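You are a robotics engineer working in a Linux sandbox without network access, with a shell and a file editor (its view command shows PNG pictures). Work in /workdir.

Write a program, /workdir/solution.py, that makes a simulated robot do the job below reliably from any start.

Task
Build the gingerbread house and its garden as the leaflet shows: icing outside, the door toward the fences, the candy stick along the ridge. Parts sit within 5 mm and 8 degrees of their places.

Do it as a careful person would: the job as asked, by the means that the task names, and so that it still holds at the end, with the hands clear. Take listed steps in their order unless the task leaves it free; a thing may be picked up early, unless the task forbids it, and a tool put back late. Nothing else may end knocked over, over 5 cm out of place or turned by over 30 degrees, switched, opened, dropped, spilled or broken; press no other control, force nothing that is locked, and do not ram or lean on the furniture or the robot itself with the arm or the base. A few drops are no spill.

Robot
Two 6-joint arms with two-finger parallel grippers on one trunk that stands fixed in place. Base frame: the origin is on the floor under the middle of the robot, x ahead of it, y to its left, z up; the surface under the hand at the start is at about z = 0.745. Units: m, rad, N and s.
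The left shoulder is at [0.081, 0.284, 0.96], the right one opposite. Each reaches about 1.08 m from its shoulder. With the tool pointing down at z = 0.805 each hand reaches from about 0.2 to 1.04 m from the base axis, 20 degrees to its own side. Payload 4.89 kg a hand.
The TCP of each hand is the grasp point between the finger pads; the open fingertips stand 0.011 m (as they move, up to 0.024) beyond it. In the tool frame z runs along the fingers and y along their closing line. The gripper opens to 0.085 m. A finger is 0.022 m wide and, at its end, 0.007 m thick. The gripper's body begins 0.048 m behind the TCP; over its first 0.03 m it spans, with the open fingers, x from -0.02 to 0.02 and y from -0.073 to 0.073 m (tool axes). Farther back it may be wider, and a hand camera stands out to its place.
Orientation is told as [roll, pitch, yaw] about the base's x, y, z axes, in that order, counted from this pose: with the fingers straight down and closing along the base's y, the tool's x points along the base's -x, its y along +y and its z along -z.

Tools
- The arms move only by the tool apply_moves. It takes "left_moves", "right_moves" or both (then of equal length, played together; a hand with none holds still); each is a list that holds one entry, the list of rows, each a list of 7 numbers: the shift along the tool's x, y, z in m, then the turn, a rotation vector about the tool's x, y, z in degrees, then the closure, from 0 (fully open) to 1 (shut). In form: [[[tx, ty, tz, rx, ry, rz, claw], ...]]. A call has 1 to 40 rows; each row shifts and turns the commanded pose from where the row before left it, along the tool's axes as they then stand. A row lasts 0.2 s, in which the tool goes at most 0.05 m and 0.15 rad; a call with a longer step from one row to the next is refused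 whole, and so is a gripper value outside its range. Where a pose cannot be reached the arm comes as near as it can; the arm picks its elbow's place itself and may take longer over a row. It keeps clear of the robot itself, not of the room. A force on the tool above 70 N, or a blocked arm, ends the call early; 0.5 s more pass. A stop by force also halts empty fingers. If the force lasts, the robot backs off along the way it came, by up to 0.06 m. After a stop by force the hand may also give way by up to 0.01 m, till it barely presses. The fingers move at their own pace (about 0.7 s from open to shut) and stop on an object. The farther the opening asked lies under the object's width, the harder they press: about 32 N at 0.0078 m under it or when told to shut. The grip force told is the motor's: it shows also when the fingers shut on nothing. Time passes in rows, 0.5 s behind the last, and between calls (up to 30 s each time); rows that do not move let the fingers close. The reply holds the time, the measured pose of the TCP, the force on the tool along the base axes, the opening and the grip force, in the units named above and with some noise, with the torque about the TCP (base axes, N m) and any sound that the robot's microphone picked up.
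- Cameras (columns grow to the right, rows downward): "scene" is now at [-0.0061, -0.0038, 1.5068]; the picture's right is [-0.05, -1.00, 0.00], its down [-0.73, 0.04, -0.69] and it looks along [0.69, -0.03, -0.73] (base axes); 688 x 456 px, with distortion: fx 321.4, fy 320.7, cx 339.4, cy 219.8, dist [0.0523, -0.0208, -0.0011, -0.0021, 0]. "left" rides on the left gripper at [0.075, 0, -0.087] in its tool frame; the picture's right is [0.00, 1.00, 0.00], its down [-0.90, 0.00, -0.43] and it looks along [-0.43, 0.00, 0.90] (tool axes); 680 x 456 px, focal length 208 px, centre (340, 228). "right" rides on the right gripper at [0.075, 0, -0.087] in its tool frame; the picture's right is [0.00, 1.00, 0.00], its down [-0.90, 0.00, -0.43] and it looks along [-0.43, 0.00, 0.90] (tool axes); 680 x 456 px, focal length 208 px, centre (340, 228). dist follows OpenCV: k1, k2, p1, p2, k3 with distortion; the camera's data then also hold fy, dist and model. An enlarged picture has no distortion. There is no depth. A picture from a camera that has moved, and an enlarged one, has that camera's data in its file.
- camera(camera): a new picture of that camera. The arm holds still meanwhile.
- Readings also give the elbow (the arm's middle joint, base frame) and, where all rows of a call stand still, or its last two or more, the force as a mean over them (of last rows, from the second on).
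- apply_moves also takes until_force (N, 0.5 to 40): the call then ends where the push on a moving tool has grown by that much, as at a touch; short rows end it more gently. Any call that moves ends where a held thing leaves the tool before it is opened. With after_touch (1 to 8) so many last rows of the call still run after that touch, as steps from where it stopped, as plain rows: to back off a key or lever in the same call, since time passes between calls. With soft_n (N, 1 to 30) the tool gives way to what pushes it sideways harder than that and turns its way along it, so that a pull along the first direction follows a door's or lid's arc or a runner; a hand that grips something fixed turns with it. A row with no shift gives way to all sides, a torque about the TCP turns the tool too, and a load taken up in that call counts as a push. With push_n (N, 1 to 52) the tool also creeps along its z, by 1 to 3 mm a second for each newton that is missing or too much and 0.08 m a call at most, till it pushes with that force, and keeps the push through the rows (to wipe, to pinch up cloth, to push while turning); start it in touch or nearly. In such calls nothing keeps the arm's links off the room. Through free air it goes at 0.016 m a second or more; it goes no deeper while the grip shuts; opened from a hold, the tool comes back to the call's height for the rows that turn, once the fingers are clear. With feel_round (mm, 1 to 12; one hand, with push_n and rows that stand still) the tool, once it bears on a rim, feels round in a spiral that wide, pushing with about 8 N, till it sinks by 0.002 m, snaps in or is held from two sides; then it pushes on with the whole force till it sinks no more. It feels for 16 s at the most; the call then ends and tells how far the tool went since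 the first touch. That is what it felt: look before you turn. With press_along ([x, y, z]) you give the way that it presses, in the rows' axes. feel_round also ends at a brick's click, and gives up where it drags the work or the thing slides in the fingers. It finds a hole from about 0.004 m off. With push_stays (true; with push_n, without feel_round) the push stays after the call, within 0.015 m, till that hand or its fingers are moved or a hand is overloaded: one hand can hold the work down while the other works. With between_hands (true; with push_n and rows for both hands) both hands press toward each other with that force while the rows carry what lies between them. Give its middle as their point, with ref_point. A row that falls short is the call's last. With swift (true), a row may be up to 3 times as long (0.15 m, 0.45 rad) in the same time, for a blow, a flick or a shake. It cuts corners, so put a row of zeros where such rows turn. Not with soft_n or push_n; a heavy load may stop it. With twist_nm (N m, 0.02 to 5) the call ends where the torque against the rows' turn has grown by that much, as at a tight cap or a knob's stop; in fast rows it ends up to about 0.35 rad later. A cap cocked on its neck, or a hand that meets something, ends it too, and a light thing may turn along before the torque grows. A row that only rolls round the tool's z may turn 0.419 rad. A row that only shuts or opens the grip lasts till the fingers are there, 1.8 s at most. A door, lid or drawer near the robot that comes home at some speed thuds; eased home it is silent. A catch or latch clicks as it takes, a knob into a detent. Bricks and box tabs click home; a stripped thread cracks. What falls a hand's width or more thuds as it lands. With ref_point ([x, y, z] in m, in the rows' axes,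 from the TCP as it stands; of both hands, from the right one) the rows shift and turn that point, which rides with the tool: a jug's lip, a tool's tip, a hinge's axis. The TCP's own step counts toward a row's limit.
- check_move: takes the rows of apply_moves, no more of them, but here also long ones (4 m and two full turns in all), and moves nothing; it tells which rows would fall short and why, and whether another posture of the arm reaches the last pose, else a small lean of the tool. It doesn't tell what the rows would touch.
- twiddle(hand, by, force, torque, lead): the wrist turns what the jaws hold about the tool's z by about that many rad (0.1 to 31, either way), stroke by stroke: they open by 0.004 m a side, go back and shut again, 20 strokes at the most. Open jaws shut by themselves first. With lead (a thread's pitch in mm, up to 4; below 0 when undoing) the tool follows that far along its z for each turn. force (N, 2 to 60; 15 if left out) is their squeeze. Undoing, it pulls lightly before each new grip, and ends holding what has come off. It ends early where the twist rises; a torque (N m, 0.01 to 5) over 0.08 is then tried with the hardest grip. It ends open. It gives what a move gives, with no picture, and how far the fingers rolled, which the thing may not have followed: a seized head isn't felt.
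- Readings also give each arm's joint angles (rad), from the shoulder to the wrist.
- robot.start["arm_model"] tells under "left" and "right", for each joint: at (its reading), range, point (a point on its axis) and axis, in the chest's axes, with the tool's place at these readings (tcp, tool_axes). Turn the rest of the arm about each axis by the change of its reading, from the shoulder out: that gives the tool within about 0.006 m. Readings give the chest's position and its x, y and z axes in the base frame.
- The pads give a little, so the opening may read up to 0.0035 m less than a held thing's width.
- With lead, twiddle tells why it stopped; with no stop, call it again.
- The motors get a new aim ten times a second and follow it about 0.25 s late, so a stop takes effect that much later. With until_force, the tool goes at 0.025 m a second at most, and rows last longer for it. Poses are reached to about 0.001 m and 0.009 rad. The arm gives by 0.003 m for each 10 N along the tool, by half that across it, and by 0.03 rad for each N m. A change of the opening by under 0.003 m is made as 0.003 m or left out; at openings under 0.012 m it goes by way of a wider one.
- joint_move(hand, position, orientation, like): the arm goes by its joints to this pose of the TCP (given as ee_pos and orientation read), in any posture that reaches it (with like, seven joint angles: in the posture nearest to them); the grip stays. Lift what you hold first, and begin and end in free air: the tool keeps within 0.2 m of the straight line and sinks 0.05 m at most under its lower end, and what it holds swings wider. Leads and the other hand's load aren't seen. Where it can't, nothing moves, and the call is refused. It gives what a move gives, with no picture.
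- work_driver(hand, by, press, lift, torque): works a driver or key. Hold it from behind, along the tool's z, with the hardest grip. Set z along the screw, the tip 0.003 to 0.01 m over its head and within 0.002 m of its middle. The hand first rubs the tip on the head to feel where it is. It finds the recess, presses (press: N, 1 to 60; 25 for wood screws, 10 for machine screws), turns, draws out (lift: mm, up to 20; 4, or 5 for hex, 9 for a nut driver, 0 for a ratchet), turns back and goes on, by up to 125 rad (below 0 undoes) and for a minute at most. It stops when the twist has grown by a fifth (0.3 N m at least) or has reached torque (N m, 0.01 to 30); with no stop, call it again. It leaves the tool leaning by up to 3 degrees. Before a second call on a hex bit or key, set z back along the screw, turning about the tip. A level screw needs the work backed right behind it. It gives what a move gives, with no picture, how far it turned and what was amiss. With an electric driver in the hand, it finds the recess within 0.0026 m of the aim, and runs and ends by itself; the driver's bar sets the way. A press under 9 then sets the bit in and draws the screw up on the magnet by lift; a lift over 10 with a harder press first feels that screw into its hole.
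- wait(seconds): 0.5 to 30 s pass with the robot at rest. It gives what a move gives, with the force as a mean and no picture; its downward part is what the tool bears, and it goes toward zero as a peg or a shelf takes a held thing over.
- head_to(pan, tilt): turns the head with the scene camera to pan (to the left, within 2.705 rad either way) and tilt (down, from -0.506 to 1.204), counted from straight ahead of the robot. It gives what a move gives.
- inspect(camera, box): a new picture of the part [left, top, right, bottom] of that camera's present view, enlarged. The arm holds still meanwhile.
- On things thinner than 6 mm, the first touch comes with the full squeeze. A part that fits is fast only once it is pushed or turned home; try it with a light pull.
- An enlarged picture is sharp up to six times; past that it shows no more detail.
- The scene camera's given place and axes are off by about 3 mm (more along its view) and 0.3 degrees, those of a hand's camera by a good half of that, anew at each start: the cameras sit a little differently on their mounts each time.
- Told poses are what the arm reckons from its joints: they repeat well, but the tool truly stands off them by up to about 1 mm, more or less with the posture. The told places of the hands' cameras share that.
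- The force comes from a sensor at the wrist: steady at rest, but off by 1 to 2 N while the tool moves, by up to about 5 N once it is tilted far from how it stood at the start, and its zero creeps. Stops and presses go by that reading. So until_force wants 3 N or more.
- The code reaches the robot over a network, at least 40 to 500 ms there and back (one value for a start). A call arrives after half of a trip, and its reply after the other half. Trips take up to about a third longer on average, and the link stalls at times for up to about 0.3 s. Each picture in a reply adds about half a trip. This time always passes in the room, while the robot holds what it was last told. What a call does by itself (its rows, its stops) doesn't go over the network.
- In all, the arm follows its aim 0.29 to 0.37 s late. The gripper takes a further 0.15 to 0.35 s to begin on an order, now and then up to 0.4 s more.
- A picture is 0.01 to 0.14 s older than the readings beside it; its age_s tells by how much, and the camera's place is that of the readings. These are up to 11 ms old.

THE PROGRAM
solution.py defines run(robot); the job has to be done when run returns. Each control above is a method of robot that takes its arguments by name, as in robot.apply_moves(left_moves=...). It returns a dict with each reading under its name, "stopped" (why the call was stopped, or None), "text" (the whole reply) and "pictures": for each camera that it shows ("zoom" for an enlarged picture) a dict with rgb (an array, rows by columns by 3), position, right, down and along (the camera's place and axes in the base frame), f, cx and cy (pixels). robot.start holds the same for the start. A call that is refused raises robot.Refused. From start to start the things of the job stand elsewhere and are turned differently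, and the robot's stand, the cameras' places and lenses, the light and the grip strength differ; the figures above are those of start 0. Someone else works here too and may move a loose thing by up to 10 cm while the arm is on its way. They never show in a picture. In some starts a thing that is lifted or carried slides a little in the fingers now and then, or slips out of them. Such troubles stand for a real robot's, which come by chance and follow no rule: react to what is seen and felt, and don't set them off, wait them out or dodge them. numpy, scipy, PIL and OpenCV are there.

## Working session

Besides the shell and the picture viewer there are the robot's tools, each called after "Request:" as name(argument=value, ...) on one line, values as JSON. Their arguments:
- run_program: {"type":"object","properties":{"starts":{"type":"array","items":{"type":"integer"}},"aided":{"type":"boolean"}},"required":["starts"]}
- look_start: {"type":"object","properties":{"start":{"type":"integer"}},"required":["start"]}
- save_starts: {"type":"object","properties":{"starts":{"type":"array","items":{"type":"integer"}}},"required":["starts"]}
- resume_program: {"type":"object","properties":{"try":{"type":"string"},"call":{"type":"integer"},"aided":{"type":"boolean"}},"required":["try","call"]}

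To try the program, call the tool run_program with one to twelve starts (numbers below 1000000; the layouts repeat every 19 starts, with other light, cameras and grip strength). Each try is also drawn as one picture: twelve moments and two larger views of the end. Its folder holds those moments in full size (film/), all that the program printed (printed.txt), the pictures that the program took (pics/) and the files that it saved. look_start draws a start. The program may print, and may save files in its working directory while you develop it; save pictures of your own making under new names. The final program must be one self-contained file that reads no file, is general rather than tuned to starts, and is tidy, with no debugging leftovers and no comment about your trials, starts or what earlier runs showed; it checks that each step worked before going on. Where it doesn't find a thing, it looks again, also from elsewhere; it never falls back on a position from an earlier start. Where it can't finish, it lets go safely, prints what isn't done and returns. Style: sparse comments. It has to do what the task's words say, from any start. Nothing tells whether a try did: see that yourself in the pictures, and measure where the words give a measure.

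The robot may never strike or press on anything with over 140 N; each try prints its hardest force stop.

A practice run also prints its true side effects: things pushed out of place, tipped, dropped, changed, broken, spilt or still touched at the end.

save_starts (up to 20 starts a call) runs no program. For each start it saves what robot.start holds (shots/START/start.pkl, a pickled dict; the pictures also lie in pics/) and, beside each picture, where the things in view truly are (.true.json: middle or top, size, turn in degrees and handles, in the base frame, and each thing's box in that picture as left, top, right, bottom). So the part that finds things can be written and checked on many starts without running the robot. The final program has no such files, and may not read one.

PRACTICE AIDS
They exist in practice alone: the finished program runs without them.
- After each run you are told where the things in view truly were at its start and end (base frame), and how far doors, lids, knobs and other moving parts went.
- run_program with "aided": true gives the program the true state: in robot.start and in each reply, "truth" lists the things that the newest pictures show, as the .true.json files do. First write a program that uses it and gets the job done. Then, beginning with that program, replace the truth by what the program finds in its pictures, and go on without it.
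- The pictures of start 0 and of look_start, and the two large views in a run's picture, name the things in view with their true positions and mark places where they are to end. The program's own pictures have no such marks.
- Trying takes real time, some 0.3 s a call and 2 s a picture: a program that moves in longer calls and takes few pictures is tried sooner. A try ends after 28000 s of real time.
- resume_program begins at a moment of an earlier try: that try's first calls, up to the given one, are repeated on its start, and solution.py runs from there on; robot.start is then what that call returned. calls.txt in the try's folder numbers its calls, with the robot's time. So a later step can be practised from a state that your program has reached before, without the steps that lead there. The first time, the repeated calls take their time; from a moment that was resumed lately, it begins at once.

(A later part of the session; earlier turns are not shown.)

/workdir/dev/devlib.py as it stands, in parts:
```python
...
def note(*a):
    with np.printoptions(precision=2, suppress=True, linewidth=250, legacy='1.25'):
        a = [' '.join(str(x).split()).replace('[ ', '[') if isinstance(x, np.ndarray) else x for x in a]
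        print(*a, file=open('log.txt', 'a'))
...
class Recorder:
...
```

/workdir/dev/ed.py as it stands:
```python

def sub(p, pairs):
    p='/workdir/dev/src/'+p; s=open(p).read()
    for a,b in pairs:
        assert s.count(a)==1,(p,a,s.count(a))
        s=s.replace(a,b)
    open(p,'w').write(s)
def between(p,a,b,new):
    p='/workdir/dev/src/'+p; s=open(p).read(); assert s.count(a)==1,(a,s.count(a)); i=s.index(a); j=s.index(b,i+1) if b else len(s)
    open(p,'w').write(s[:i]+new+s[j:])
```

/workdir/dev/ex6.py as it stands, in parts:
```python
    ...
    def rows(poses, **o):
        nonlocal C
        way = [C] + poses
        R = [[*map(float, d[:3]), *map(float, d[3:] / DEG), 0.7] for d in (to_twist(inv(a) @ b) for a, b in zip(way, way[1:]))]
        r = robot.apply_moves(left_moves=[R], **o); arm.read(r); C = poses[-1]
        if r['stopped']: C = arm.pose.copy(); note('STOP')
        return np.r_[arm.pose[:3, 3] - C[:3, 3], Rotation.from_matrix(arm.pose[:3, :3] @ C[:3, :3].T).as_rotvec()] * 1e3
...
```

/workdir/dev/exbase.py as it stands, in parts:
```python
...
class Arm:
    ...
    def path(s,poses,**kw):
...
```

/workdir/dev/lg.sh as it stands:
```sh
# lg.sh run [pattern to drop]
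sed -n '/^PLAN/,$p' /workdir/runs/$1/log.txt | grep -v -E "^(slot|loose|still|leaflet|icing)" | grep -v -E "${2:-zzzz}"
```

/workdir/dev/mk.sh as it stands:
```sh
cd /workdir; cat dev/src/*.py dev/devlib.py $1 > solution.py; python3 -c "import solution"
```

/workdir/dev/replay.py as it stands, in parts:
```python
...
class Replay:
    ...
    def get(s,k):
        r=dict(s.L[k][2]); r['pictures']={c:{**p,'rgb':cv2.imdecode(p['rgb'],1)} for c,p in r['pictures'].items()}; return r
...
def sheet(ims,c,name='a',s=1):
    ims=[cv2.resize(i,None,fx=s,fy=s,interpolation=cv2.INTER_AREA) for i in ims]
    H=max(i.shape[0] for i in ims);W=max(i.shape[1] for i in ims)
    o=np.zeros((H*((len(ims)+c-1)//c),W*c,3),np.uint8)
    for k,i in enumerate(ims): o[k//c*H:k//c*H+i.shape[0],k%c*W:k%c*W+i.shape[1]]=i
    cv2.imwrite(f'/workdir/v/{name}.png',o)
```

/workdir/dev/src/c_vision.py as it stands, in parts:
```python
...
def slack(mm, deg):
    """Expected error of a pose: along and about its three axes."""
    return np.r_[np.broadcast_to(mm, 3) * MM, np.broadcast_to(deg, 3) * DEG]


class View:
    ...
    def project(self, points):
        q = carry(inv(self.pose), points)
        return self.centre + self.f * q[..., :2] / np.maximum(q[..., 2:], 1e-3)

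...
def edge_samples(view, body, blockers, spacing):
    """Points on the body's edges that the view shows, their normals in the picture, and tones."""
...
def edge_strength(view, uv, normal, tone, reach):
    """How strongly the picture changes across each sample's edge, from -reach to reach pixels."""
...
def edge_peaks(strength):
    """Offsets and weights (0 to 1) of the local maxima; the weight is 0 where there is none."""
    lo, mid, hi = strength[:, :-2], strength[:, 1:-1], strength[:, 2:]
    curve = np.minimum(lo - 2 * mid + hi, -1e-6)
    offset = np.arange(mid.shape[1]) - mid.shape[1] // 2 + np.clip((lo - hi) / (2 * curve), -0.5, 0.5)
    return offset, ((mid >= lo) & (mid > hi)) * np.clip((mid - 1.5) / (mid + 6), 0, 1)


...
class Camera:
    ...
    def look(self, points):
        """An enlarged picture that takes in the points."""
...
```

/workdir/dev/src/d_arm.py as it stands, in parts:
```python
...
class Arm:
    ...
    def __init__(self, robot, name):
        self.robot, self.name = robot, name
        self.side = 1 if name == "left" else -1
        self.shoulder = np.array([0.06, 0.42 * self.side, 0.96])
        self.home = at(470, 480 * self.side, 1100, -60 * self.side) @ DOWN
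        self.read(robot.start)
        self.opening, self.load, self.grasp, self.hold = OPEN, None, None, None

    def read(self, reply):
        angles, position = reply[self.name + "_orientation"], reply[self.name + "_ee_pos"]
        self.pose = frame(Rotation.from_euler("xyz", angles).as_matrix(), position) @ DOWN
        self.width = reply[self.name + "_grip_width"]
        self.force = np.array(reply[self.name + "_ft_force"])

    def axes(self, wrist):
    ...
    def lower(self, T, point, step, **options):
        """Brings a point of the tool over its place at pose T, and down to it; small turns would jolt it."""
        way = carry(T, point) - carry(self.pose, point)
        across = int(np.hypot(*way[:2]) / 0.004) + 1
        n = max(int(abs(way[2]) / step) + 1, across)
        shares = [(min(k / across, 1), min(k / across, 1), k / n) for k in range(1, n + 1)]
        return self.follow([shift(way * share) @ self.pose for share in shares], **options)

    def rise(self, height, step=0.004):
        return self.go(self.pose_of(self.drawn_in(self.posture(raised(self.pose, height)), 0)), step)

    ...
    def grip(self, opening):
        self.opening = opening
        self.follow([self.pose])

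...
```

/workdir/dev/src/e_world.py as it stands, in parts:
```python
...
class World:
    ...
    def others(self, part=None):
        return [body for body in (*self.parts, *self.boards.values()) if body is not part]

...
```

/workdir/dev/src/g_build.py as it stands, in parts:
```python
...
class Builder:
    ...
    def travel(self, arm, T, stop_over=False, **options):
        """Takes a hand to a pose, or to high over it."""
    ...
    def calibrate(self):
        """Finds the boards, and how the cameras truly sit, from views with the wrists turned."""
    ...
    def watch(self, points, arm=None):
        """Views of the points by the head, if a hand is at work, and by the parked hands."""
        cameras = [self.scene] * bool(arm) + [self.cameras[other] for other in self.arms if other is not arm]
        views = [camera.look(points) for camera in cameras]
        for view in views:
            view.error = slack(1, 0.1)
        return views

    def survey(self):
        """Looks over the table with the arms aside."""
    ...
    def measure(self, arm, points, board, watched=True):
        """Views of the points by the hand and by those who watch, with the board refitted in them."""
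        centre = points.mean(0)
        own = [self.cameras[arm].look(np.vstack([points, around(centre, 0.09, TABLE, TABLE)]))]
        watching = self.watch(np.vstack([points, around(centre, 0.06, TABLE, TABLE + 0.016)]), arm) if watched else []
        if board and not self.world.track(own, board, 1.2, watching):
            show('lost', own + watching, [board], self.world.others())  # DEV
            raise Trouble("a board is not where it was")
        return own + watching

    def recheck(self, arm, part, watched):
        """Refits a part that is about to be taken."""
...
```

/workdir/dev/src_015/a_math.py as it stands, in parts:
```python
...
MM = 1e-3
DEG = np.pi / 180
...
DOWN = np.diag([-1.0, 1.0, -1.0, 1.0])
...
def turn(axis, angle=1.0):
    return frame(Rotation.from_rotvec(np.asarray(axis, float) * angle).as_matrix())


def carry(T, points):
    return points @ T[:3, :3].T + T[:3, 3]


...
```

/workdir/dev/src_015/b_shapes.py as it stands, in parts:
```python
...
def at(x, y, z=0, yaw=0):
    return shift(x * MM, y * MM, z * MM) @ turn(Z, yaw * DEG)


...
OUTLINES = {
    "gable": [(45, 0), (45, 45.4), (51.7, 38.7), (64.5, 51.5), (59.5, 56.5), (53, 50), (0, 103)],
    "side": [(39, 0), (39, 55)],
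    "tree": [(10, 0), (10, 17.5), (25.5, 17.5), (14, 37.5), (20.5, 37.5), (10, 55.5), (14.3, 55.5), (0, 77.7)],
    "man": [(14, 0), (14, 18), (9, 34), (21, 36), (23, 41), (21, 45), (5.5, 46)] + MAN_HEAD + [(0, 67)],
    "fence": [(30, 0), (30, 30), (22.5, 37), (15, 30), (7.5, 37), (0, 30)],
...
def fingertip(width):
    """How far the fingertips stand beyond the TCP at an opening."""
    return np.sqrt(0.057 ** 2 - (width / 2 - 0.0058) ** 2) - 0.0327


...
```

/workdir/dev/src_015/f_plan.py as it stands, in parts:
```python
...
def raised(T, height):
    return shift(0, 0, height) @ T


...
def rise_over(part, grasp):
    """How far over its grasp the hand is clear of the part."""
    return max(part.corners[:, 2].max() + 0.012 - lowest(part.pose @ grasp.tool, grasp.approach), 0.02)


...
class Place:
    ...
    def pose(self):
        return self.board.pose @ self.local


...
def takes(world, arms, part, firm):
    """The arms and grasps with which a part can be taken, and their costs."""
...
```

```bash
cd /workdir; ls runs/017_start0/*sight*; python3 -c "
import cv2,glob,numpy as np
f=sorted(glob.glob('runs/017_start0/*sight_side*'))
def row(f):
    a=cv2.imread(f); return np.hstack([a[:456],a[456:,:680]])
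cv2.imwrite('v/a.png',np.vstack([row(f[0]),row(f[2]),row(sorted(glob.glob('runs/017_start5/*sight*'))[0])]))"; sh dev/lg.sh 017_start0 | grep -E "board" | head -12;  sh dev/lg.sh 017_start0 | tail -12
```

```text
runs/017_start0/s042_sight_gable.jpg
runs/017_start0/s046_sight_gable.jpg
runs/017_start0/s068_sight_gable.jpg
runs/017_start0/s072_sight_gable.jpg
runs/017_start0/s093_sight_side.jpg
runs/017_start0/s097_sight_side.jpg
runs/017_start0/s119_sight_side.jpg
runs/017_start0/s130_sight_side.jpg
runs/017_start0/s141_sight_side.jpg
  board [0.21 0.59 -0.21 0.04 -0.04 -0.06] 0.9 612
  board [0.28 -0.1 0.05 -0. 0.03 0.01] 0.95 1409 [-0.59 -0.26 0. 0.05] [0. -0. 0. 0.]
  board [0.2 0.3 0.03 0.03 0.01 -0.01] 0.99 1199 [0.11 -0.1 0.01 0.01] [-0.1 -0.02 -0.02 -0.01]
  board [0.22 0.04 -0.02 -0.02 -0.01 0.01] 0.98 1326 [0.17 -0.05 0.01 0.01] [-0.21 -0.37 -0.02 -0.02]
  board [-0.25 -0.21 0.02 -0. 0. -0. ] 0.99 1404 [0.07 -0.08 0. 0. ] [0. -0.4 -0.03 -0. ]
  board [-0.33 0.28 -0.34 -0.04 -0.06 0.02] 1.0 521
  board [0.21 -0.2 0.23 0. 0.04 0.02] 0.99 1258 [-0.6 -0.13 0.01 0.04] [0. -0. -0. 0.]
  board [0.15 -0.04 -0.08 0.02 -0.02 -0. ] 0.98 784 [0.04 0.12 -0. 0.02] [-0.03 -0.03 -0. -0. ]
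  board [-0.24 -0.27 0.18 -0.03 0.02 0.03] 0.98 762 [0.02 0.06 -0.01 -0. ] [0.13 -0.02 -0.02 0.01]
  board [0.28 0.11 -0.26 0.02 -0.01 -0.01] 0.97 832 [0.1 -0.11 -0.01 0.01] [0.07 -0.23 -0.01 0. ]
  board [-0.09 0.16 0.05 0.06 -0.04 -0.04] 0.91 517
  board [-0.01 -0.31 -0.04 -0.04 0.04 0.02] 0.9 1116 [-0.36 0.07 0.02 0.03] [0. -0. -0. 0.]
SURVEY missing {} placed 3
PLAN side left 0.0 [0.28 0. 57.26 0. 179.83 -0. ] 0.024 0.016 to [-41.5 35. -2. 0. 0. -90. ] lean [0, 0]
    #138 287.8 l [791.1 -14.3 934.8] F [-0.1 -0.1 -0.9] w 5.6 g 30.2   
  board [0.31 -0.05 -0.04 0.02 -0. -0.02] 0.97 790 [0.05 0.11 -0. 0.01] [0.01 -0.12 -0. 0. ]
     try [0.07 -0.03 0.01 -0.08 -0.06 0.03] 0.19 0.95 130
     try [0.84 -0.01 -1.32 -0.03 -2.04 0.06] 0.23 0.94 127
     try [2.48 0.14 -12.86 0.15 -5.13 0.14] 0.43 1.0 115
sight side [2.48 0.14 -12.86 0.15 -5.13 0.14] 0.43 1.0 SLID
TROUBLE the part is not in the hand as it was
    #142 295.4 l [473.8 474.8 1100.4] F [0.5 0. -0.2] w 0.0 g 26.1  stopped in row 21 (left hand): the held thing left the tool ['heard']
    #143 297.1 l [473.8 474.8 1100.5] F [0.7 -0.7 -0.3] w 16.0 g 0.0   
TROUBLE a side slipped out of the fingers
```

View /workdir/v/a.png

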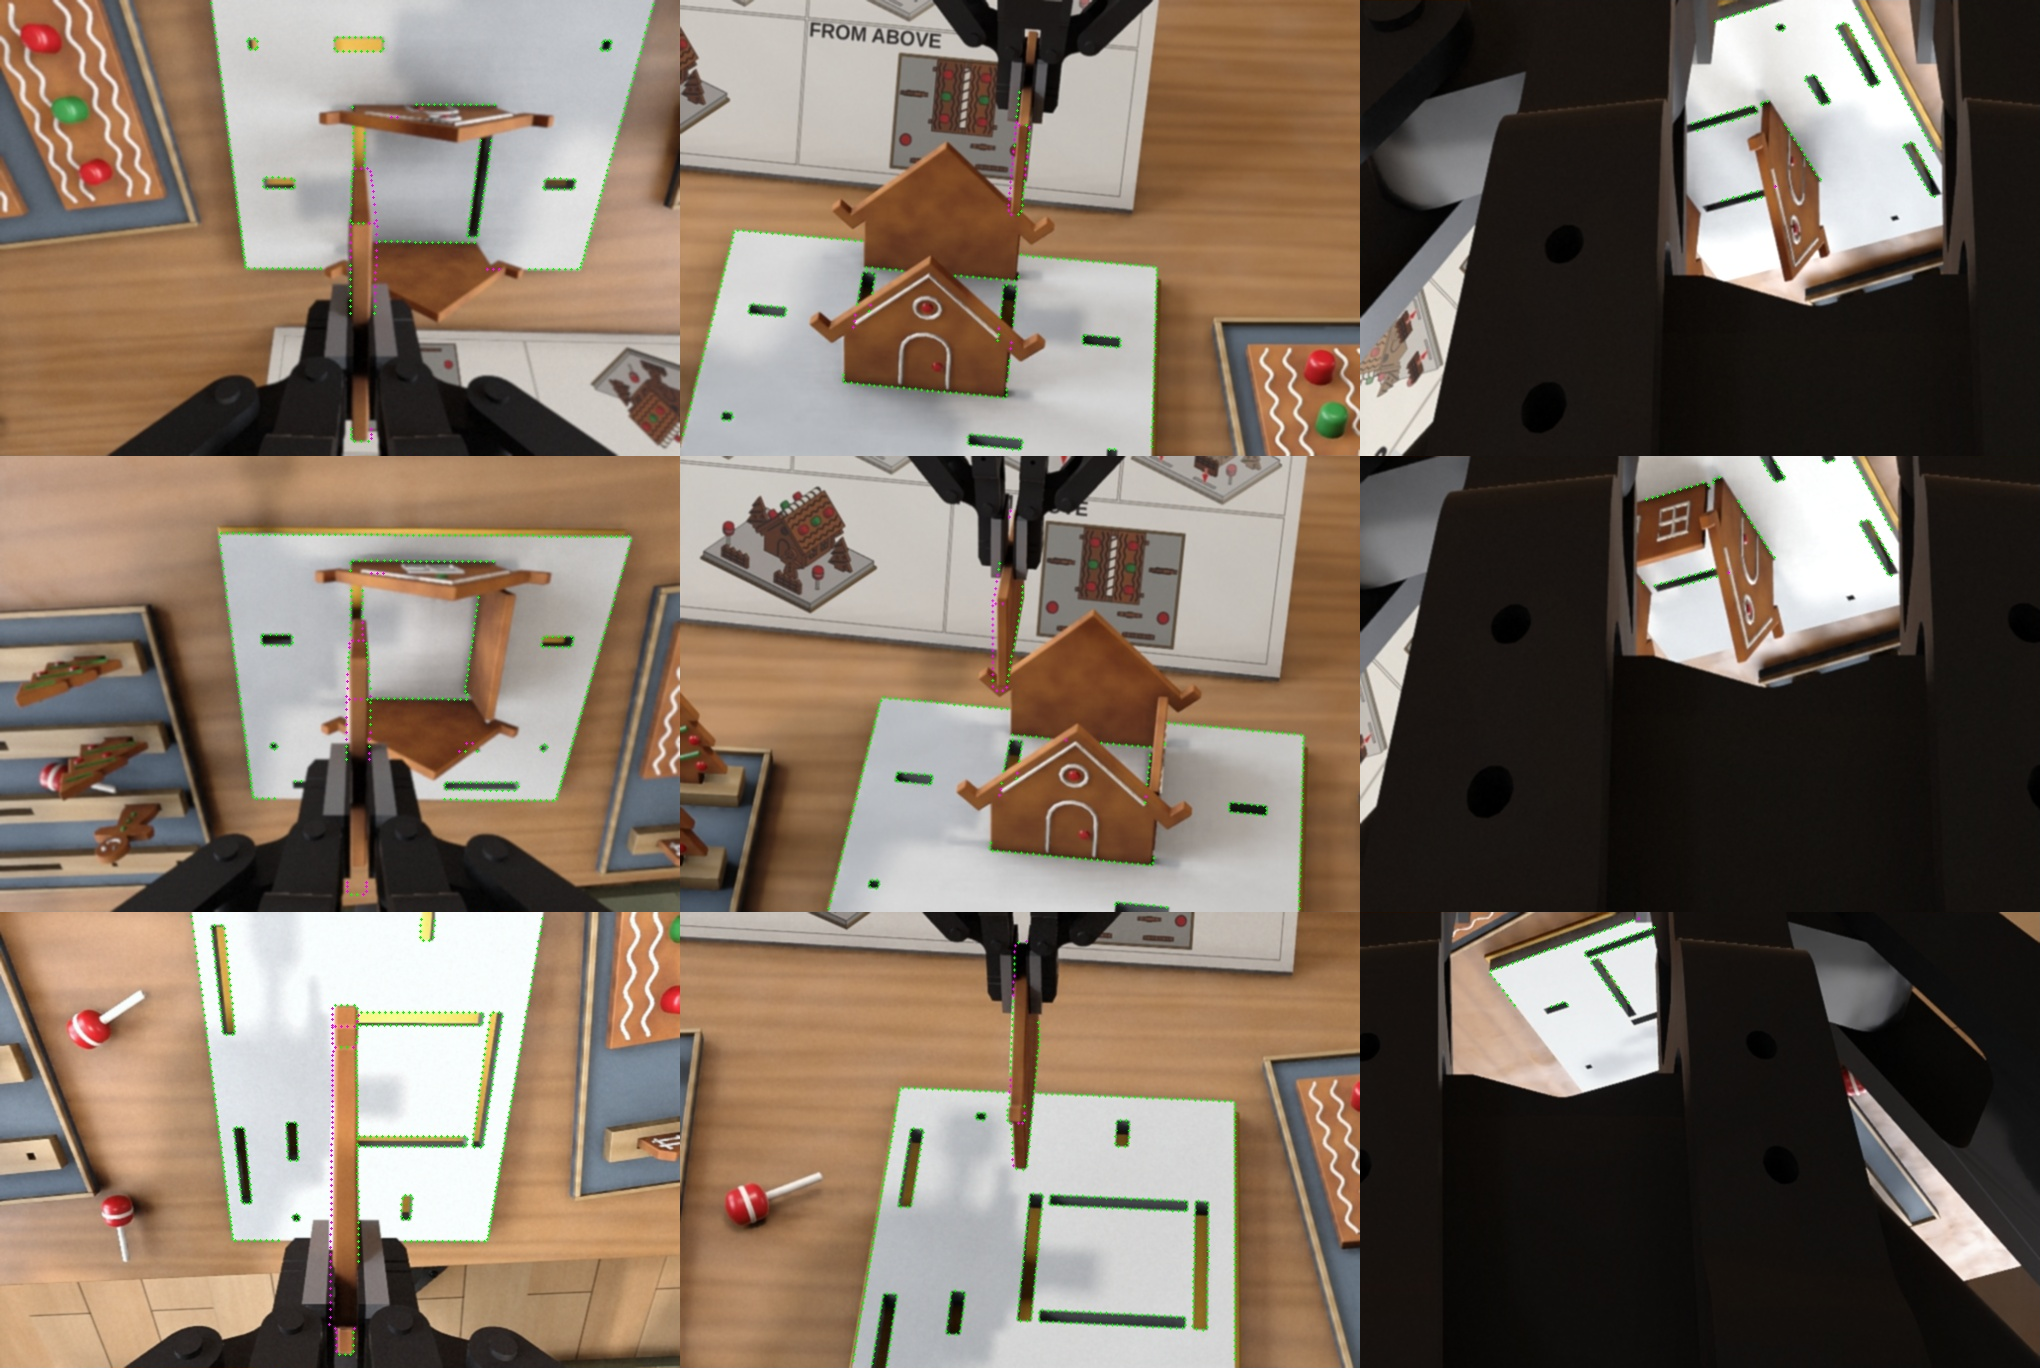

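```bash
cd /workdir; cat > dev/t14.py <<'E'
exec(open('/workdir/dev/replay.py').read())
for run,k in (('015_start1',37),('017_start0',142)):
    R=Replay(run); n,kw,r=R.L[k]; rows=np.array(kw['left_moves'][0]); print(run,len(rows),r['stopped'],R.L[k-1][2].get('t'),r['t']); print((rows[-5:,:6]*[1e3,1e3,1e3,1,1,1]).round(1))
ims=[]
for run in ('017_start5','017_start0','017_start3','017_start4'):
    R=Replay(run)
    ks=[int(os.path.basename(f)[1:4])-2 for f in sorted(glob.glob(f'/workdir/runs/{run}/*sight*'))]
    for k in ks[:2]+ks[4:5]:
        p=R.get(k)['pictures']['zoom']; im=p['rgb']; cx=int(p['cx'])
        print(run,k,R.L[k][1],round(p['f']),round(p['cx']),im.shape)
        ims.append(cv2.resize(im[60:400,cx-40:cx+40,::-1],None,fx=2,fy=2,interpolation=cv2.INTER_CUBIC))
sheet(ims,12)
E
python3 dev/t14.py; sh dev/lg.sh 017_start5 | grep -E "board|sight|#|TROUBLE" | sed -n 10,40p | cut -c1-150
```

```text
015_start1 19 stopped in row 19 (left hand): the held thing left the tool; the commanded pose is now the measured one 73.6 78.1
[[-29.3   1.7   0.1   0.    0.    0.1]
 [-29.2   1.7   0.1   0.    0.   -0. ]
 [-29.2   1.7   0.1   0.    0.   -0.1]
 [-29.2   1.7   0.1   0.    0.   -0.2]
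 [  0.   -0.    0.    0.   -0.    0. ]]
017_start0 22 stopped in row 21 (left hand): the held thing left the tool; the commanded pose is now the measured one None 295.4
[[ 21.4 -12.   -6.9   0.   -0.   -6.3]
 [ 22.6  -9.6  -6.9   0.   -0.   -6.5]
 [ 23.6  -7.   -6.9   0.   -0.   -6.6]
 [ 24.2  -4.2  -6.9   0.    0.   -6.8]
 [  0.   -0.    0.    0.   -0.   -0. ]]
017_start5 40 {'camera': 'left', 'box': [178, 105, 496, 318]} 445 346 (456, 680, 3)
017_start5 51 {'camera': 'left', 'box': [181, 107, 495, 318]} 450 344 (456, 680, 3)
017_start5 79 {'camera': 'left', 'box': [181, 107, 496, 318]} 449 343 (456, 680, 3)
017_start0 40 {'camera': 'left', 'box': [170, 100, 497, 319]} 432 354 (456, 680, 3)
017_start0 44 {'camera': 'left', 'box': [155, 87, 502, 319]} 408 362 (456, 680, 3)
017_start0 91 {'camera': 'left', 'box': [154, 99, 510, 338]} 397 355 (456, 680, 3)
017_start3 40 {'camera': 'left', 'box': [184, 105, 502, 318]} 445 334 (456, 680, 3)
017_start3 44 {'camera': 'left', 'box': [178, 98, 509, 320]} 427 333 (456, 680, 3)
017_start3 90 {'camera': 'left', 'box': [168, 104, 519, 339]} 403 333 (456, 680, 3)
017_start4 40 {'camera': 'left', 'box': [183, 108, 496, 318]} 452 341 (456, 680, 3)
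017_start4 44 {'camera': 'left', 'box': [174, 96, 502, 316]} 431 344 (456, 680, 3)
017_start4 90 {'camera': 'left', 'box': [182, 108, 496, 318]} 450 342 (456, 680, 3)
  board [-0.34 0.15 -0.03 0.02 0.03 -0.02] 0.99 1092 [0.2 -0.05 0.01 0.01] [-0.41 0.14 -0.02 -0.05]
sight gable [-0.57 0.5 0.02 -0.12 0.27 0.1 ] 0.59 0.0 
TROUBLE the part is not in the hand as it was
    #43 94.9 l [472.1 479.6 1100.2] F [0. -0.3 -0.7] w 6.5 g 24.9   
  board [0.28 -0.21 0.02 -0.02 -0.01 0.01] 0.98 752 [-0.08 -0.3 0.04 -0.01] [-0.28 0.12 -0.02 -0.03]
  board [0.02 -0.97 -0.14 -0.02 0.06 0.08] 1.0 757
  board [-0.07 0.01 0.01 0. -0. -0.01] 1.0 491
    #50 104.0 l [625.3 25.3 969.8] F [-0.2 0.6 -0.7] w 6.5 g 25.3   
  board [-0.27 0.08 0. 0.01 0. -0.01] 1.0 1091 [0.14 -0.11 0. 0. ] [-0.36 0.16 -0.02 -0.04]
sight gable [1.3 0.23 -1.61 -0.27 -1.49 0.04] 0.73 0.0 SLID
    #54 112.4 l [622.8 25.5 860.4] F [-0.1 -0.1 0. ] w 6.5 g 25.2 {'until_force': 6}  
  board [0.01 -0.1 -0. -0. -0. 0.01] 0.99 1261 [0.1 -0.3 -0. -0. ] [-0.41 0.08 -0.03 -0.04]
sight gable [-0.09 1.07 -0.37 0.56 0.03 -0.04] 0.82 0.0 
    #58 115.0 l [621.8 25.4 861.5] F [0.1 0. -0.8] w 6.5 g 24.8 {'until_force': 5}  
    #59 116.1 l [621.7 24.4 857. ] F [-0.2 0. -0.3] w 6.5 g 25.3 {'until_force': 4}  
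    #60 118.2 l [622.6 24.8 851.9] F [-0.2 -0.1 -0.1] w 6.5 g 25.1 {'until_force': 3} stopped in row 6 (left hand): TOUCH 
    #61 119.9 l [622.7 24.7 851.8] F [0. -0.1 1.3] w 6.5 g 24.9 {'until_force': 8} stopped in row 5 (left hand): TOUCH 
    #62 121.5 l [622.6 24.7 860.7] F [0. -0.1 -0.8] w 6.5 g 25.2   
  board [-0.06 0.01 0.08 0.01 0. -0. ] 0.99 1249 [0.1 -0.33 -0. -0. ] [-0.41 0.09 -0.03 -0.04]
sight gable [3.94 0.2 -3.87 0.25 -2.17 0.18] 0.79 0.0 SLID
    #66 124.1 l [622. 24.8 865.3] F [0.2 -0.1 -0.3] w 6.5 g 24.7 {'until_force': 5}  
    #67 125.2 l [622.4 24.6 861.5] F [0. -0.4 -0.3] w 6.5 g 24.8 {'until_force': 4}  
    #68 128.4 l [622.2 24.7 850.1] F [-0.2 -0.2 1.1] w 6.5 g 25.3 {'until_force': 3} stopped in row 12 (left hand): TOUCH 
    #69 130.3 l [622.1 24.5 850.1] F [0. -0.2 1.7] w 6.5 g 25.1 {'until_force': 8} stopped in row 4 (left hand): TOUCH 
    #70 132.0 l [622.4 24.5 864.5] F [0.2 -0.3 -0.2] w 6.5 g 24.5   
    #71 133.2 l [621.7 25.3 861.7] F [0.2 -0.3 -0.1] w 6.5 g 25.0 {'until_force': 4}  
    #72 136.3 l [621. 24.9 850.2] F [0.1 -0.5 0.5] w 6.5 g 24.8 {'until_force': 3} stopped in row 12 (left hand): TOUCH 
    #73 138.1 l [621.1 24.7 850.1] F [0.3 -0.1 1.5] w 6.5 g 24.7 {'until_force': 8} stopped in row 4 (left hand): TOUCH 
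    #74 139.8 l [621.1 24.7 864.8] F [0.2 0.2 -0.5] w 6.5 g 24.8   
    #75 140.9 l [623.4 24.6 861.6] F [0.1 0.2 -0.5] w 6.5 g 25.5 {'until_force': 4}  
    #76 144.1 l [623.5 24.6 850.3] F [0.1 -0.1 0.7] w 6.5 g 25.3 {'until_force': 3} stopped in row 12 (left hand): TOUCH 
```

View /workdir/v/a.png

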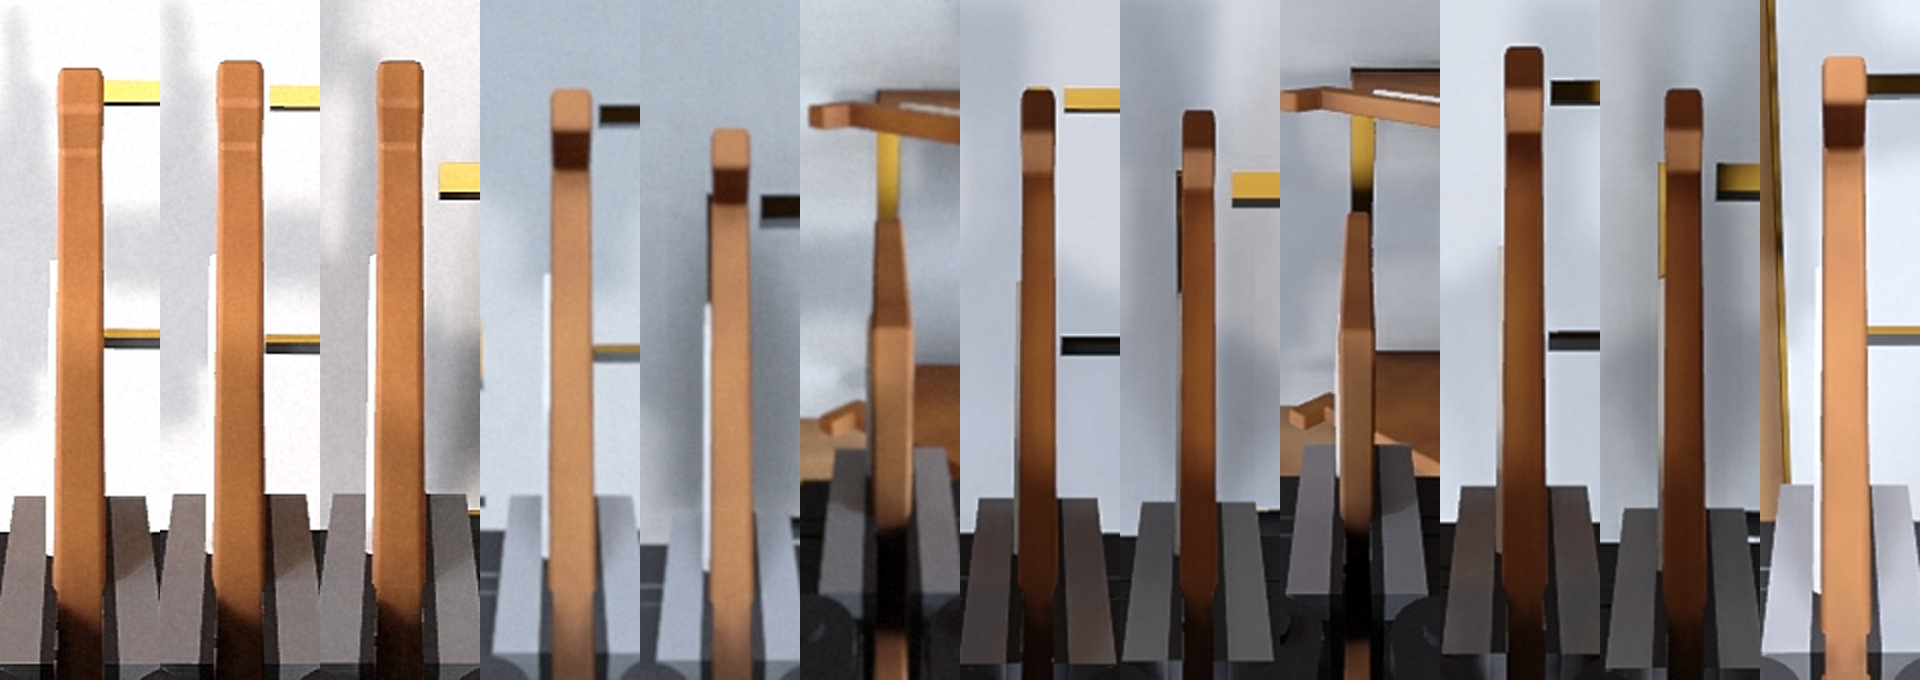

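```bash
cd /workdir; ls runs/017_start3/*.jpg | head -12; cat > dev/t14.py <<'E'
exec(open('/workdir/dev/replay.py').read())
run='017_start3'; R=Replay(run); ims=[]
for tag in ('fetch','placed'):
    k=int(os.path.basename(sorted(glob.glob(f'/workdir/runs/{run}/*{tag}*'))[tag=='fetch'])[1:4])-2
    p=R.get(k)['pictures']['zoom']; print(k,p['f'],p['position']); ims.append(p['rgb'][:,:,::-1])
for k,(n,kw,r) in enumerate(R.L[:60]):
    if n=='apply_moves' and k>30: print(k,r['left_grip_width'],r['left_grip_force'],kw['left_moves'][0][0][-1],[x for x in r if 'heard' in x or 'dent' in x])
sheet(ims,2,s=1.4)
E
python3 dev/t14.py; grep -h "w [0-9]\.[0-9] g" runs/017_start4/log.txt | cut -c1-80 | awk 'NR%4==1'
```

```text
runs/017_start3/s028_survey.jpg
runs/017_start3/s030_fetch_gable.jpg
runs/017_start3/s034_fetch_gable.jpg
runs/017_start3/s042_sight_gable.jpg
runs/017_start3/s046_sight_gable.jpg
runs/017_start3/s053_placed_gable.jpg
runs/017_start3/s055_fetch_gable.jpg
runs/017_start3/s059_fetch_gable.jpg
runs/017_start3/s067_sight_gable.jpg
runs/017_start3/s071_sight_gable.jpg
runs/017_start3/s078_placed_gable.jpg
runs/017_start3/s080_fetch_side.jpg
32 545.1 [0.73 0.32 0.98]
51 524.0 [ 0.76 -0.18  0.98]
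31 0.0244 0.0 0.7176470588235294 []
35 0.0244 0.1 0.7176470588235294 []
36 0.0244 0.2 0.7176470588235294 []
37 0.0048 34.9 1.0 []
38 0.0048 35.1 1.0 []
39 0.0048 34.6 1.0 []
43 0.0048 35.0 1.0 []
47 0.0048 34.6 1.0 []
48 0.0048 34.8 1.0 []
49 0.016 0.0 0.8117647058823529 []
50 0.016 0.1 0.8117647058823529 []
54 0.0239 0.1 0.7176470588235294 []
56 0.0239 0.0 0.7176470588235294 []
    #37 77.4 l [688.1 313.2 842.8] F [-0.1 -0.4 0.3] w 5.2 g 32.1   
    #47 95.8 l [603.1 -49.6 855.6] F [0. -0.5 -0.5] w 5.2 g 32.3 {'until_force':
    #64 125.9 l [506.3 -48.4 970.9] F [-0.2 0.1 -0.5] w 5.6 g 32.9   
    #87 154.8 l [508.5 -51.1 832.9] F [0. -0.5 0.1] w 5.6 g 32.6   
    #100 173.2 l [510.5 -49.5 968.5] F [-0.1 0.4 -0.8] w 5.6 g 33.1   
    #122 201.9 l [508.7 -49.9 971.7] F [-0.1 0.3 -0.1] w 5.6 g 32.8   
```

View /workdir/v/a.png

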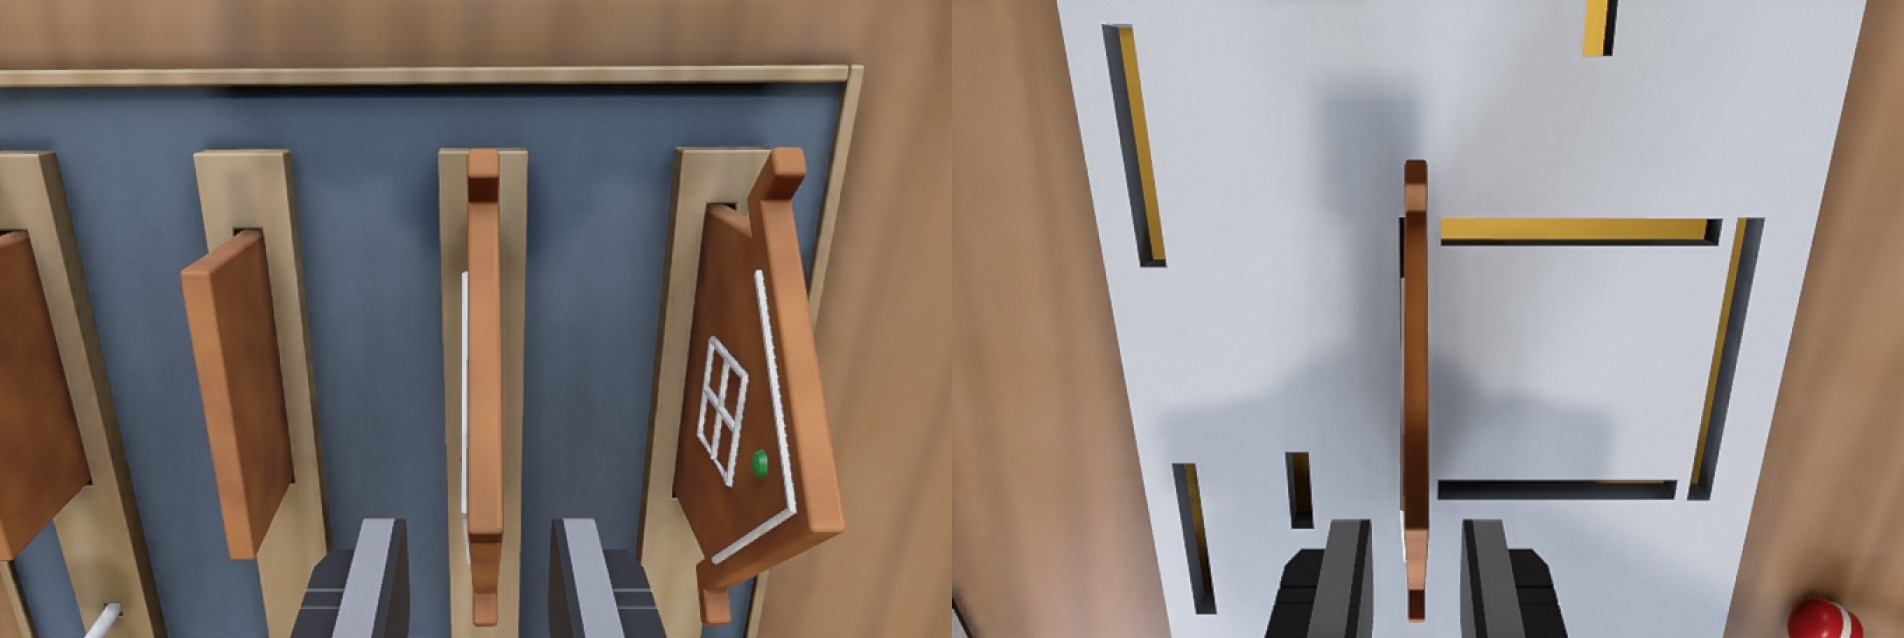

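```bash
cd /workdir; python3 - <<'E'
exec(open('dev/ed.py').read())
sub('d_arm.py',[("self.home = at(470, 480 * self.side, 1100, -60 * self.side) @ DOWN","self.home = at(490, 440 * self.side, 1100, 26 * self.side) @ turn(X, -32 * DEG * self.side) @ DOWN"),
("""        self.force = np.array(reply[self.name + "_ft_force"])
""","""        self.force, self.squeeze = np.array(reply[self.name + "_ft_force"]), reply[self.name + "_grip_force"]
""")])
sub('g_build.py',[("""        watching = self.watch(np""","""        own[0].error = slack(0.02, 0.003)
        watching = self.watch(np""")])
E
cat > dev/ex7.py <<'E'

def thickness(view, part, blockers):
    pts, uv, n, t = edge_samples(view, part, [part, *blockers], 3)
    loc = carry(inv(part.pose), pts); ny = view.project(pts + 1e-3 * part.pose[:3, 1]) - uv
    rate = (ny * n).sum(1); ok = (abs(rate) > 0.9 * np.linalg.norm(ny, axis=1)) & (loc[:, 2] > 0.03)
    off, w = edge_peaks(edge_strength(view, uv, n, t, 8)); o = off[np.arange(len(w)), w.argmax(1)] / rate
    y = loc[:, 1] / MM + o
    return [round(float(np.median(y[ok & (s * loc[:, 1] > 0)])), 2) for s in (-1, 1)]

def run(robot):
    robot = Recorder(robot); b = Builder(robot); b.calibrate(); b.survey(); w = b.world
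    parts = [p for p in w.parts if p.board is w.boards['rack'] and p.kind in OUTLINES]
    parts.sort(key=lambda p: p.kind)
    for part, sq in zip(parts, (6.6, 6.0, 5.0, 6.3, 5.5, 4.0, 6.9)):
        arm, grasp, _ = takes(w, b.arms[:1], part, True)[0]
        arm.opening, rise = grasp.approach, rise_over(part, grasp)
        b.travel(arm, raised(part.pose @ grasp.tool, rise)); b.recheck(arm, part, True)
        t0 = thickness(b.cameras[arm].look(part.corners), part, w.others(part))
        T, tips = part.pose @ grasp.tool, fingertip(grasp.width) * Z
        arm.lower(raised(T, 0.007), tips, 0.005, until_force=5); arm.lower(T, tips, 0.0015, until_force=4)
        arm.grip(sq * MM); g = [(round(arm.width / MM, 1), arm.squeeze)]
        z0 = arm.pose[2, 3]
        arm.rise(0.007); g.append((round(arm.width / MM, 1), arm.squeeze))
        r = robot.wait(seconds=2); arm.read(r); g.append((round(arm.width / MM, 1), arm.squeeze, arm.force[2]))
        arm.lower(raised(arm.pose, -0.012), tips, 0.0013, until_force=8); g.append((round(arm.width / MM, 1), arm.squeeze, round((arm.pose[2, 3] - z0) / MM, 1)))
        arm.grip(0.016); arm.opening = 0.024; arm.rise(rise, 0.008)
        t1 = thickness(b.cameras[arm].look(part.corners), part, w.others(part))
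        note('RESULT', part.kind, sq, g, t0, t1, round(t0[1] - t0[0], 2), '->', round(t1[1] - t1[0], 2))
E
sh dev/mk.sh dev/ex7.py
```

```text
(no output)
```

Request:
run_program(starts=[3,1,4])

```text
start 3: the program ran to its end; ended at 218 s after 126 calls; force stops 0; side effects: none; picture: runs/018_start3/film.png
truly, at the start (base frame, m): slotted house base middle [0.742, -0.105, 0.753], turned 93.0 degrees; door gable middle [0.735, 0.245, 0.802], turned -90.0 degrees; window gable middle [0.8, 0.245, 0.802], turned -90.0 degrees; gingerbread side middle [0.67, 0.245, 0.778], turned -90.0 degrees; gingerbread side middle [0.605, 0.245, 0.778], turned -90.0 degrees; gingerbread tree middle [0.8, 0.11, 0.79], turned -90.0 degrees; gingerbread tree middle [0.735, 0.11, 0.79], turned -90.0 degrees; red lollipop middle [0.605, 0.155, 0.78], turned -90.0 degrees; red lollipop middle [0.578, -0.002, 0.756], turned 68.0 degrees; gingerbread man middle [0.67, 0.11, 0.784], turned -90.0 degrees; gingerbread fence middle [0.588, -0.358, 0.769], turned -84.0 degrees; gingerbread fence middle [0.599, -0.463, 0.769], turned -84.0 degrees; gingerbread roof middle [0.72, -0.326, 0.761], turned -84.0 degrees; gingerbread roof middle [0.731, -0.43, 0.761], turned -84.0 degrees; candy stick middle [0.74, -0.506, 0.765], turned -84.0 degrees; gable board middle [0.7, 0.195, 0.753], turned -90.0 degrees
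truly, at the end (base frame, m): slotted house base middle [0.742, -0.105, 0.753], turned 93.0 degrees; door gable middle [0.735, 0.245, 0.802], turned -90.0 degrees; window gable middle [0.8, 0.245, 0.802], turned -90.0 degrees; gingerbread side middle [0.669, 0.245, 0.778], turned -90.0 degrees; gingerbread side middle [0.604, 0.245, 0.778], turned -90.0 degrees; gingerbread tree middle [0.8, 0.11, 0.79], turned -90.0 degrees; gingerbread tree middle [0.734, 0.11, 0.79], turned -90.0 degrees; red lollipop middle [0.605, 0.155, 0.78], turned -90.0 degrees; red lollipop middle [0.578, -0.002, 0.756], turned 68.0 degrees; gingerbread man middle [0.67, 0.11, 0.784], turned -90.0 degrees; gingerbread fence middle [0.588, -0.358, 0.769], turned -84.0 degrees; gingerbread fence middle [0.599, -0.463, 0.769], turned -84.0 degrees; gingerbread roof middle [0.72, -0.326, 0.761], turned -84.0 degrees; gingerbread roof middle [0.731, -0.43, 0.761], turned -84.0 degrees; candy stick middle [0.74, -0.506, 0.765], turned -84.0 degrees; gable board middle [0.7, 0.195, 0.753], turned -90.0 degrees

start 1: the program ran to its end; ended at 203 s after 126 calls; force stops 0; side effects: none; picture: runs/018_start1/film.png
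truly, at the start (base frame, m): slotted house base middle [0.701, -0.058, 0.753], turned -93.0 degrees; door gable middle [0.685, 0.295, 0.802], turned -90.0 degrees; window gable middle [0.75, 0.295, 0.802], turned -90.0 degrees; gingerbread side middle [0.62, 0.295, 0.778], turned -90.0 degrees; gingerbread side middle [0.555, 0.295, 0.778], turned -90.0 degrees; gingerbread tree middle [0.75, 0.16, 0.79], turned -90.0 degrees; gingerbread tree middle [0.685, 0.16, 0.79], turned -90.0 degrees; red lollipop middle [0.53, -0.013, 0.756], turned 61.0 degrees; red lollipop middle [0.629, 0.106, 0.756], turned -83.0 degrees; gingerbread man middle [0.62, 0.16, 0.784], turned -90.0 degrees; gingerbread fence middle [0.524, -0.29, 0.769], turned -90.0 degrees; gingerbread fence middle [0.524, -0.395, 0.769], turned -90.0 degrees; gingerbread roof middle [0.659, -0.272, 0.761], turned -90.0 degrees; gingerbread roof middle [0.659, -0.377, 0.761], turned -90.0 degrees; candy stick middle [0.659, -0.453, 0.765], turned -90.0 degrees; gable board middle [0.65, 0.245, 0.753], turned -90.0 degrees
truly, at the end (base frame, m): slotted house base middle [0.701, -0.058, 0.753], turned -93.0 degrees; door gable middle [0.685, 0.295, 0.802], turned -90.0 degrees; window gable middle [0.75, 0.295, 0.802], turned -90.0 degrees; gingerbread side middle [0.62, 0.295, 0.778], turned -90.0 degrees; gingerbread side middle [0.555, 0.295, 0.778], turned -90.0 degrees; gingerbread tree middle [0.75, 0.16, 0.79], turned -90.0 degrees; gingerbread tree middle [0.685, 0.16, 0.79], turned -90.0 degrees; red lollipop middle [0.53, -0.013, 0.756], turned 61.0 degrees; red lollipop middle [0.629, 0.106, 0.756], turned -83.0 degrees; gingerbread man middle [0.62, 0.16, 0.784], turned -90.0 degrees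; gingerbread fence middle [0.524, -0.29, 0.769], turned -90.0 degrees; gingerbread fence middle [0.524, -0.395, 0.769], turned -90.0 degrees; gingerbread roof middle [0.659, -0.272, 0.761], turned -90.0 degrees; gingerbread roof middle [0.659, -0.377, 0.761], turned -90.0 degrees; candy stick middle [0.659, -0.453, 0.765], turned -90.0 degrees; gable board middle [0.65, 0.245, 0.753], turned -90.0 degrees

start 4: the program ran to its end; ended at 215 s after 126 calls; force stops 0; side effects: none; picture: runs/018_start4/film.png
truly, at the start (base frame, m): slotted house base middle [0.591, -0.052, 0.753], turned 89.0 degrees; door gable middle [0.688, 0.314, 0.802], turned -88.0 degrees; window gable middle [0.753, 0.316, 0.802], turned -88.0 degrees; gingerbread side middle [0.623, 0.312, 0.778], turned -88.0 degrees; gingerbread side middle [0.558, 0.31, 0.778], turned -88.0 degrees; gingerbread tree middle [0.758, 0.181, 0.79], turned -88.0 degrees; gingerbread tree middle [0.693, 0.179, 0.79], turned -88.0 degrees; red lollipop middle [0.58, 0.195, 0.763], turned 39.0 degrees; red lollipop middle [0.604, 0.112, 0.756], turned 95.0 degrees; gingerbread man middle [0.628, 0.177, 0.784], turned -88.0 degrees; gingerbread fence middle [0.56, -0.295, 0.769], turned -88.0 degrees; gingerbread fence middle [0.563, -0.4, 0.769], turned -88.0 degrees; gingerbread roof middle [0.695, -0.274, 0.761], turned -88.0 degrees; gingerbread roof middle [0.697, -0.378, 0.761], turned -88.0 degrees; candy stick middle [0.699, -0.454, 0.765], turned -88.0 degrees; gable board middle [0.655, 0.263, 0.753], turned -88.0 degrees
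truly, at the end (base frame, m): slotted house base middle [0.591, -0.052, 0.753], turned 89.0 degrees; door gable middle [0.688, 0.314, 0.802], turned -88.0 degrees; window gable middle [0.753, 0.316, 0.802], turned -88.0 degrees; gingerbread side middle [0.623, 0.312, 0.778], turned -88.0 degrees; gingerbread side middle [0.558, 0.31, 0.778], turned -88.0 degrees; gingerbread tree middle [0.757, 0.181, 0.79], turned -88.0 degrees; gingerbread tree middle [0.692, 0.179, 0.79], turned -88.0 degrees; red lollipop middle [0.58, 0.195, 0.763], turned 37.0 degrees; red lollipop middle [0.604, 0.112, 0.756], turned 95.0 degrees; gingerbread man middle [0.628, 0.177, 0.784], turned -88.0 degrees; gingerbread fence middle [0.56, -0.295, 0.769], turned -88.0 degrees; gingerbread fence middle [0.563, -0.4, 0.769], turned -88.0 degrees; gingerbread roof middle [0.695, -0.274, 0.761], turned -88.0 degrees; gingerbread roof middle [0.697, -0.378, 0.761], turned -88.0 degrees; candy stick middle [0.699, -0.454, 0.765], turned -88.0 degrees; gable board middle [0.655, 0.263, 0.753], turned -88.0 degrees
```

```bash
cd /workdir; for s in 3 1 4; do grep RESULT runs/018_start$s/log.txt; echo; done; ls runs/018_start3/*.jpg | head -3
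```

```text
RESULT gable 6.6 [(7.1, 0.0), (7.1, 0.1), (7.1, 0.1, -0.5), (7.1, 0.1, -4.8)] [-3.59, 3.41] [-3.2, 3.79] 7.0 -> 6.99
RESULT gable 6.0 [(6.9, 2.4), (6.9, 1.7), (6.9, 1.6, -0.5), (6.9, 2.0, -4.1)] [-3.47, 3.58] [-4.03, 3.11] 7.05 -> 7.14
RESULT man 5.0 [(6.4, 31.4), (6.0, 31.1), (6.0, 31.3, 0.6), (6.0, 30.9, -0.3)] [-3.53, 3.48] [-3.56, 2.91] 7.01 -> 6.47
RESULT side 6.3 [(6.9, 2.6), (6.9, 3.1), (6.9, 3.1, -0.4), (6.9, 3.0, -3.6)] [-3.36, 3.67] [-3.87, 3.16] 7.03 -> 7.03
RESULT side 5.5 [(6.9, 3.9), (6.9, 3.9), (6.9, 4.3, 0.5), (6.9, 4.2, -2.8)] [-3.42, 3.59] [-4.18, 2.85] 7.01 -> 7.03
RESULT tree 4.0 [(6.9, 11.8), (6.9, 12.3), (6.9, 12.0, -0.4), (6.9, 11.9, 0.1)] [-3.39, 3.71] [-3.84, 3.87] 7.1 -> 7.71
RESULT tree 6.9 [(6.9, 1.3), (6.9, 1.8), (6.9, 1.1, -0.9), (6.9, 1.2, -4.1)] [-3.39, 3.76] [-3.38, 3.7] 7.15 -> 7.08

RESULT gable 6.6 [(7.2, 0.3), (7.2, 0.1), (7.2, 0.0, -0.3), (7.2, 0.1, -5.0)] [-3.42, 3.33] [-3.74, 3.35] 6.75 -> 7.09
RESULT gable 6.0 [(6.4, 16.8), (6.4, 16.3), (6.4, 16.4, 0.0), (6.4, 16.1, -0.1)] [-3.42, 3.57] [-3.25, 3.79] 6.99 -> 7.04
RESULT man 5.0 [(6.8, 17.4), (6.8, 17.3), (6.8, 17.4, -0.5), (6.8, 17.1, 0.0)] [-3.58, 3.43] [-3.68, 3.32] 7.01 -> 7.0
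RESULT side 6.3 [(6.8, 1.6), (6.8, 1.3), (6.8, 1.4, -0.7), (6.8, 1.8, -4.5)] [-3.4, 3.59] [-3.02, 3.94] 6.99 -> 6.96
RESULT side 5.5 [(6.4, 17.0), (6.4, 17.1), (6.4, 16.2, -0.6), (6.4, 17.2, -0.1)] [-3.48, 3.56] [-4.06, 3.0] 7.04 -> 7.06
RESULT tree 4.0 [(6.8, 18.3), (6.8, 18.3), (6.8, 18.2, -0.9), (6.8, 18.3, -0.1)] [-3.39, 3.69] [-3.26, 3.87] 7.08 -> 7.13
RESULT tree 6.9 [(6.8, 1.4), (6.8, 1.2), (6.8, 1.8, -0.5), (6.8, 2.0, -4.2)] [-3.47, 3.66] [-3.4, 3.76] 7.13 -> 7.16

RESULT gable 6.6 [(7.0, 0.0), (7.0, 0.1), (7.0, 0.1, -0.6), (7.0, 0.0, -5.6)] [-3.48, 3.54] [-3.31, 3.71] 7.02 -> 7.02
RESULT gable 6.0 [(6.7, 1.9), (6.7, 1.6), (6.7, 2.0, -0.5), (6.7, 1.8, -3.7)] [-3.58, 3.48] [-3.66, 3.42] 7.06 -> 7.08
RESULT man 5.0 [(6.3, 29.4), (5.9, 28.9), (5.9, 29.3, -0.4), (6.3, 29.1, -0.2)] [-3.51, 3.5] [-3.49, 2.92] 7.01 -> 6.41
RESULT side 6.3 [(6.7, 2.7), (6.7, 2.5), (6.7, 3.1, -0.7), (6.7, 2.9, -3.9)] [-3.39, 3.64] [-3.93, 3.11] 7.03 -> 7.04
RESULT side 5.5 [(6.7, 3.5), (6.7, 3.6), (6.7, 3.3, -0.5), (6.7, 3.9, -3.7)] [-3.4, 3.63] [-3.62, 3.41] 7.03 -> 7.03
RESULT tree 4.0 [(6.7, 11.5), (6.7, 11.4), (6.7, 10.6, -0.6), (6.7, 11.1, 0.0)] [-3.39, 3.76] [-3.76, 3.75] 7.15 -> 7.51
RESULT tree 6.9 [(6.7, 1.5), (6.7, 0.5), (6.7, 1.8, -0.2), (6.7, 1.3, -4.6)] [-3.4, 3.67] [-3.87, 3.8] 7.07 -> 7.67

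runs/018_start3/s028_survey.jpg
runs/018_start3/s032_fetch_gable.jpg
runs/018_start3/s046_fetch_gable.jpg
```

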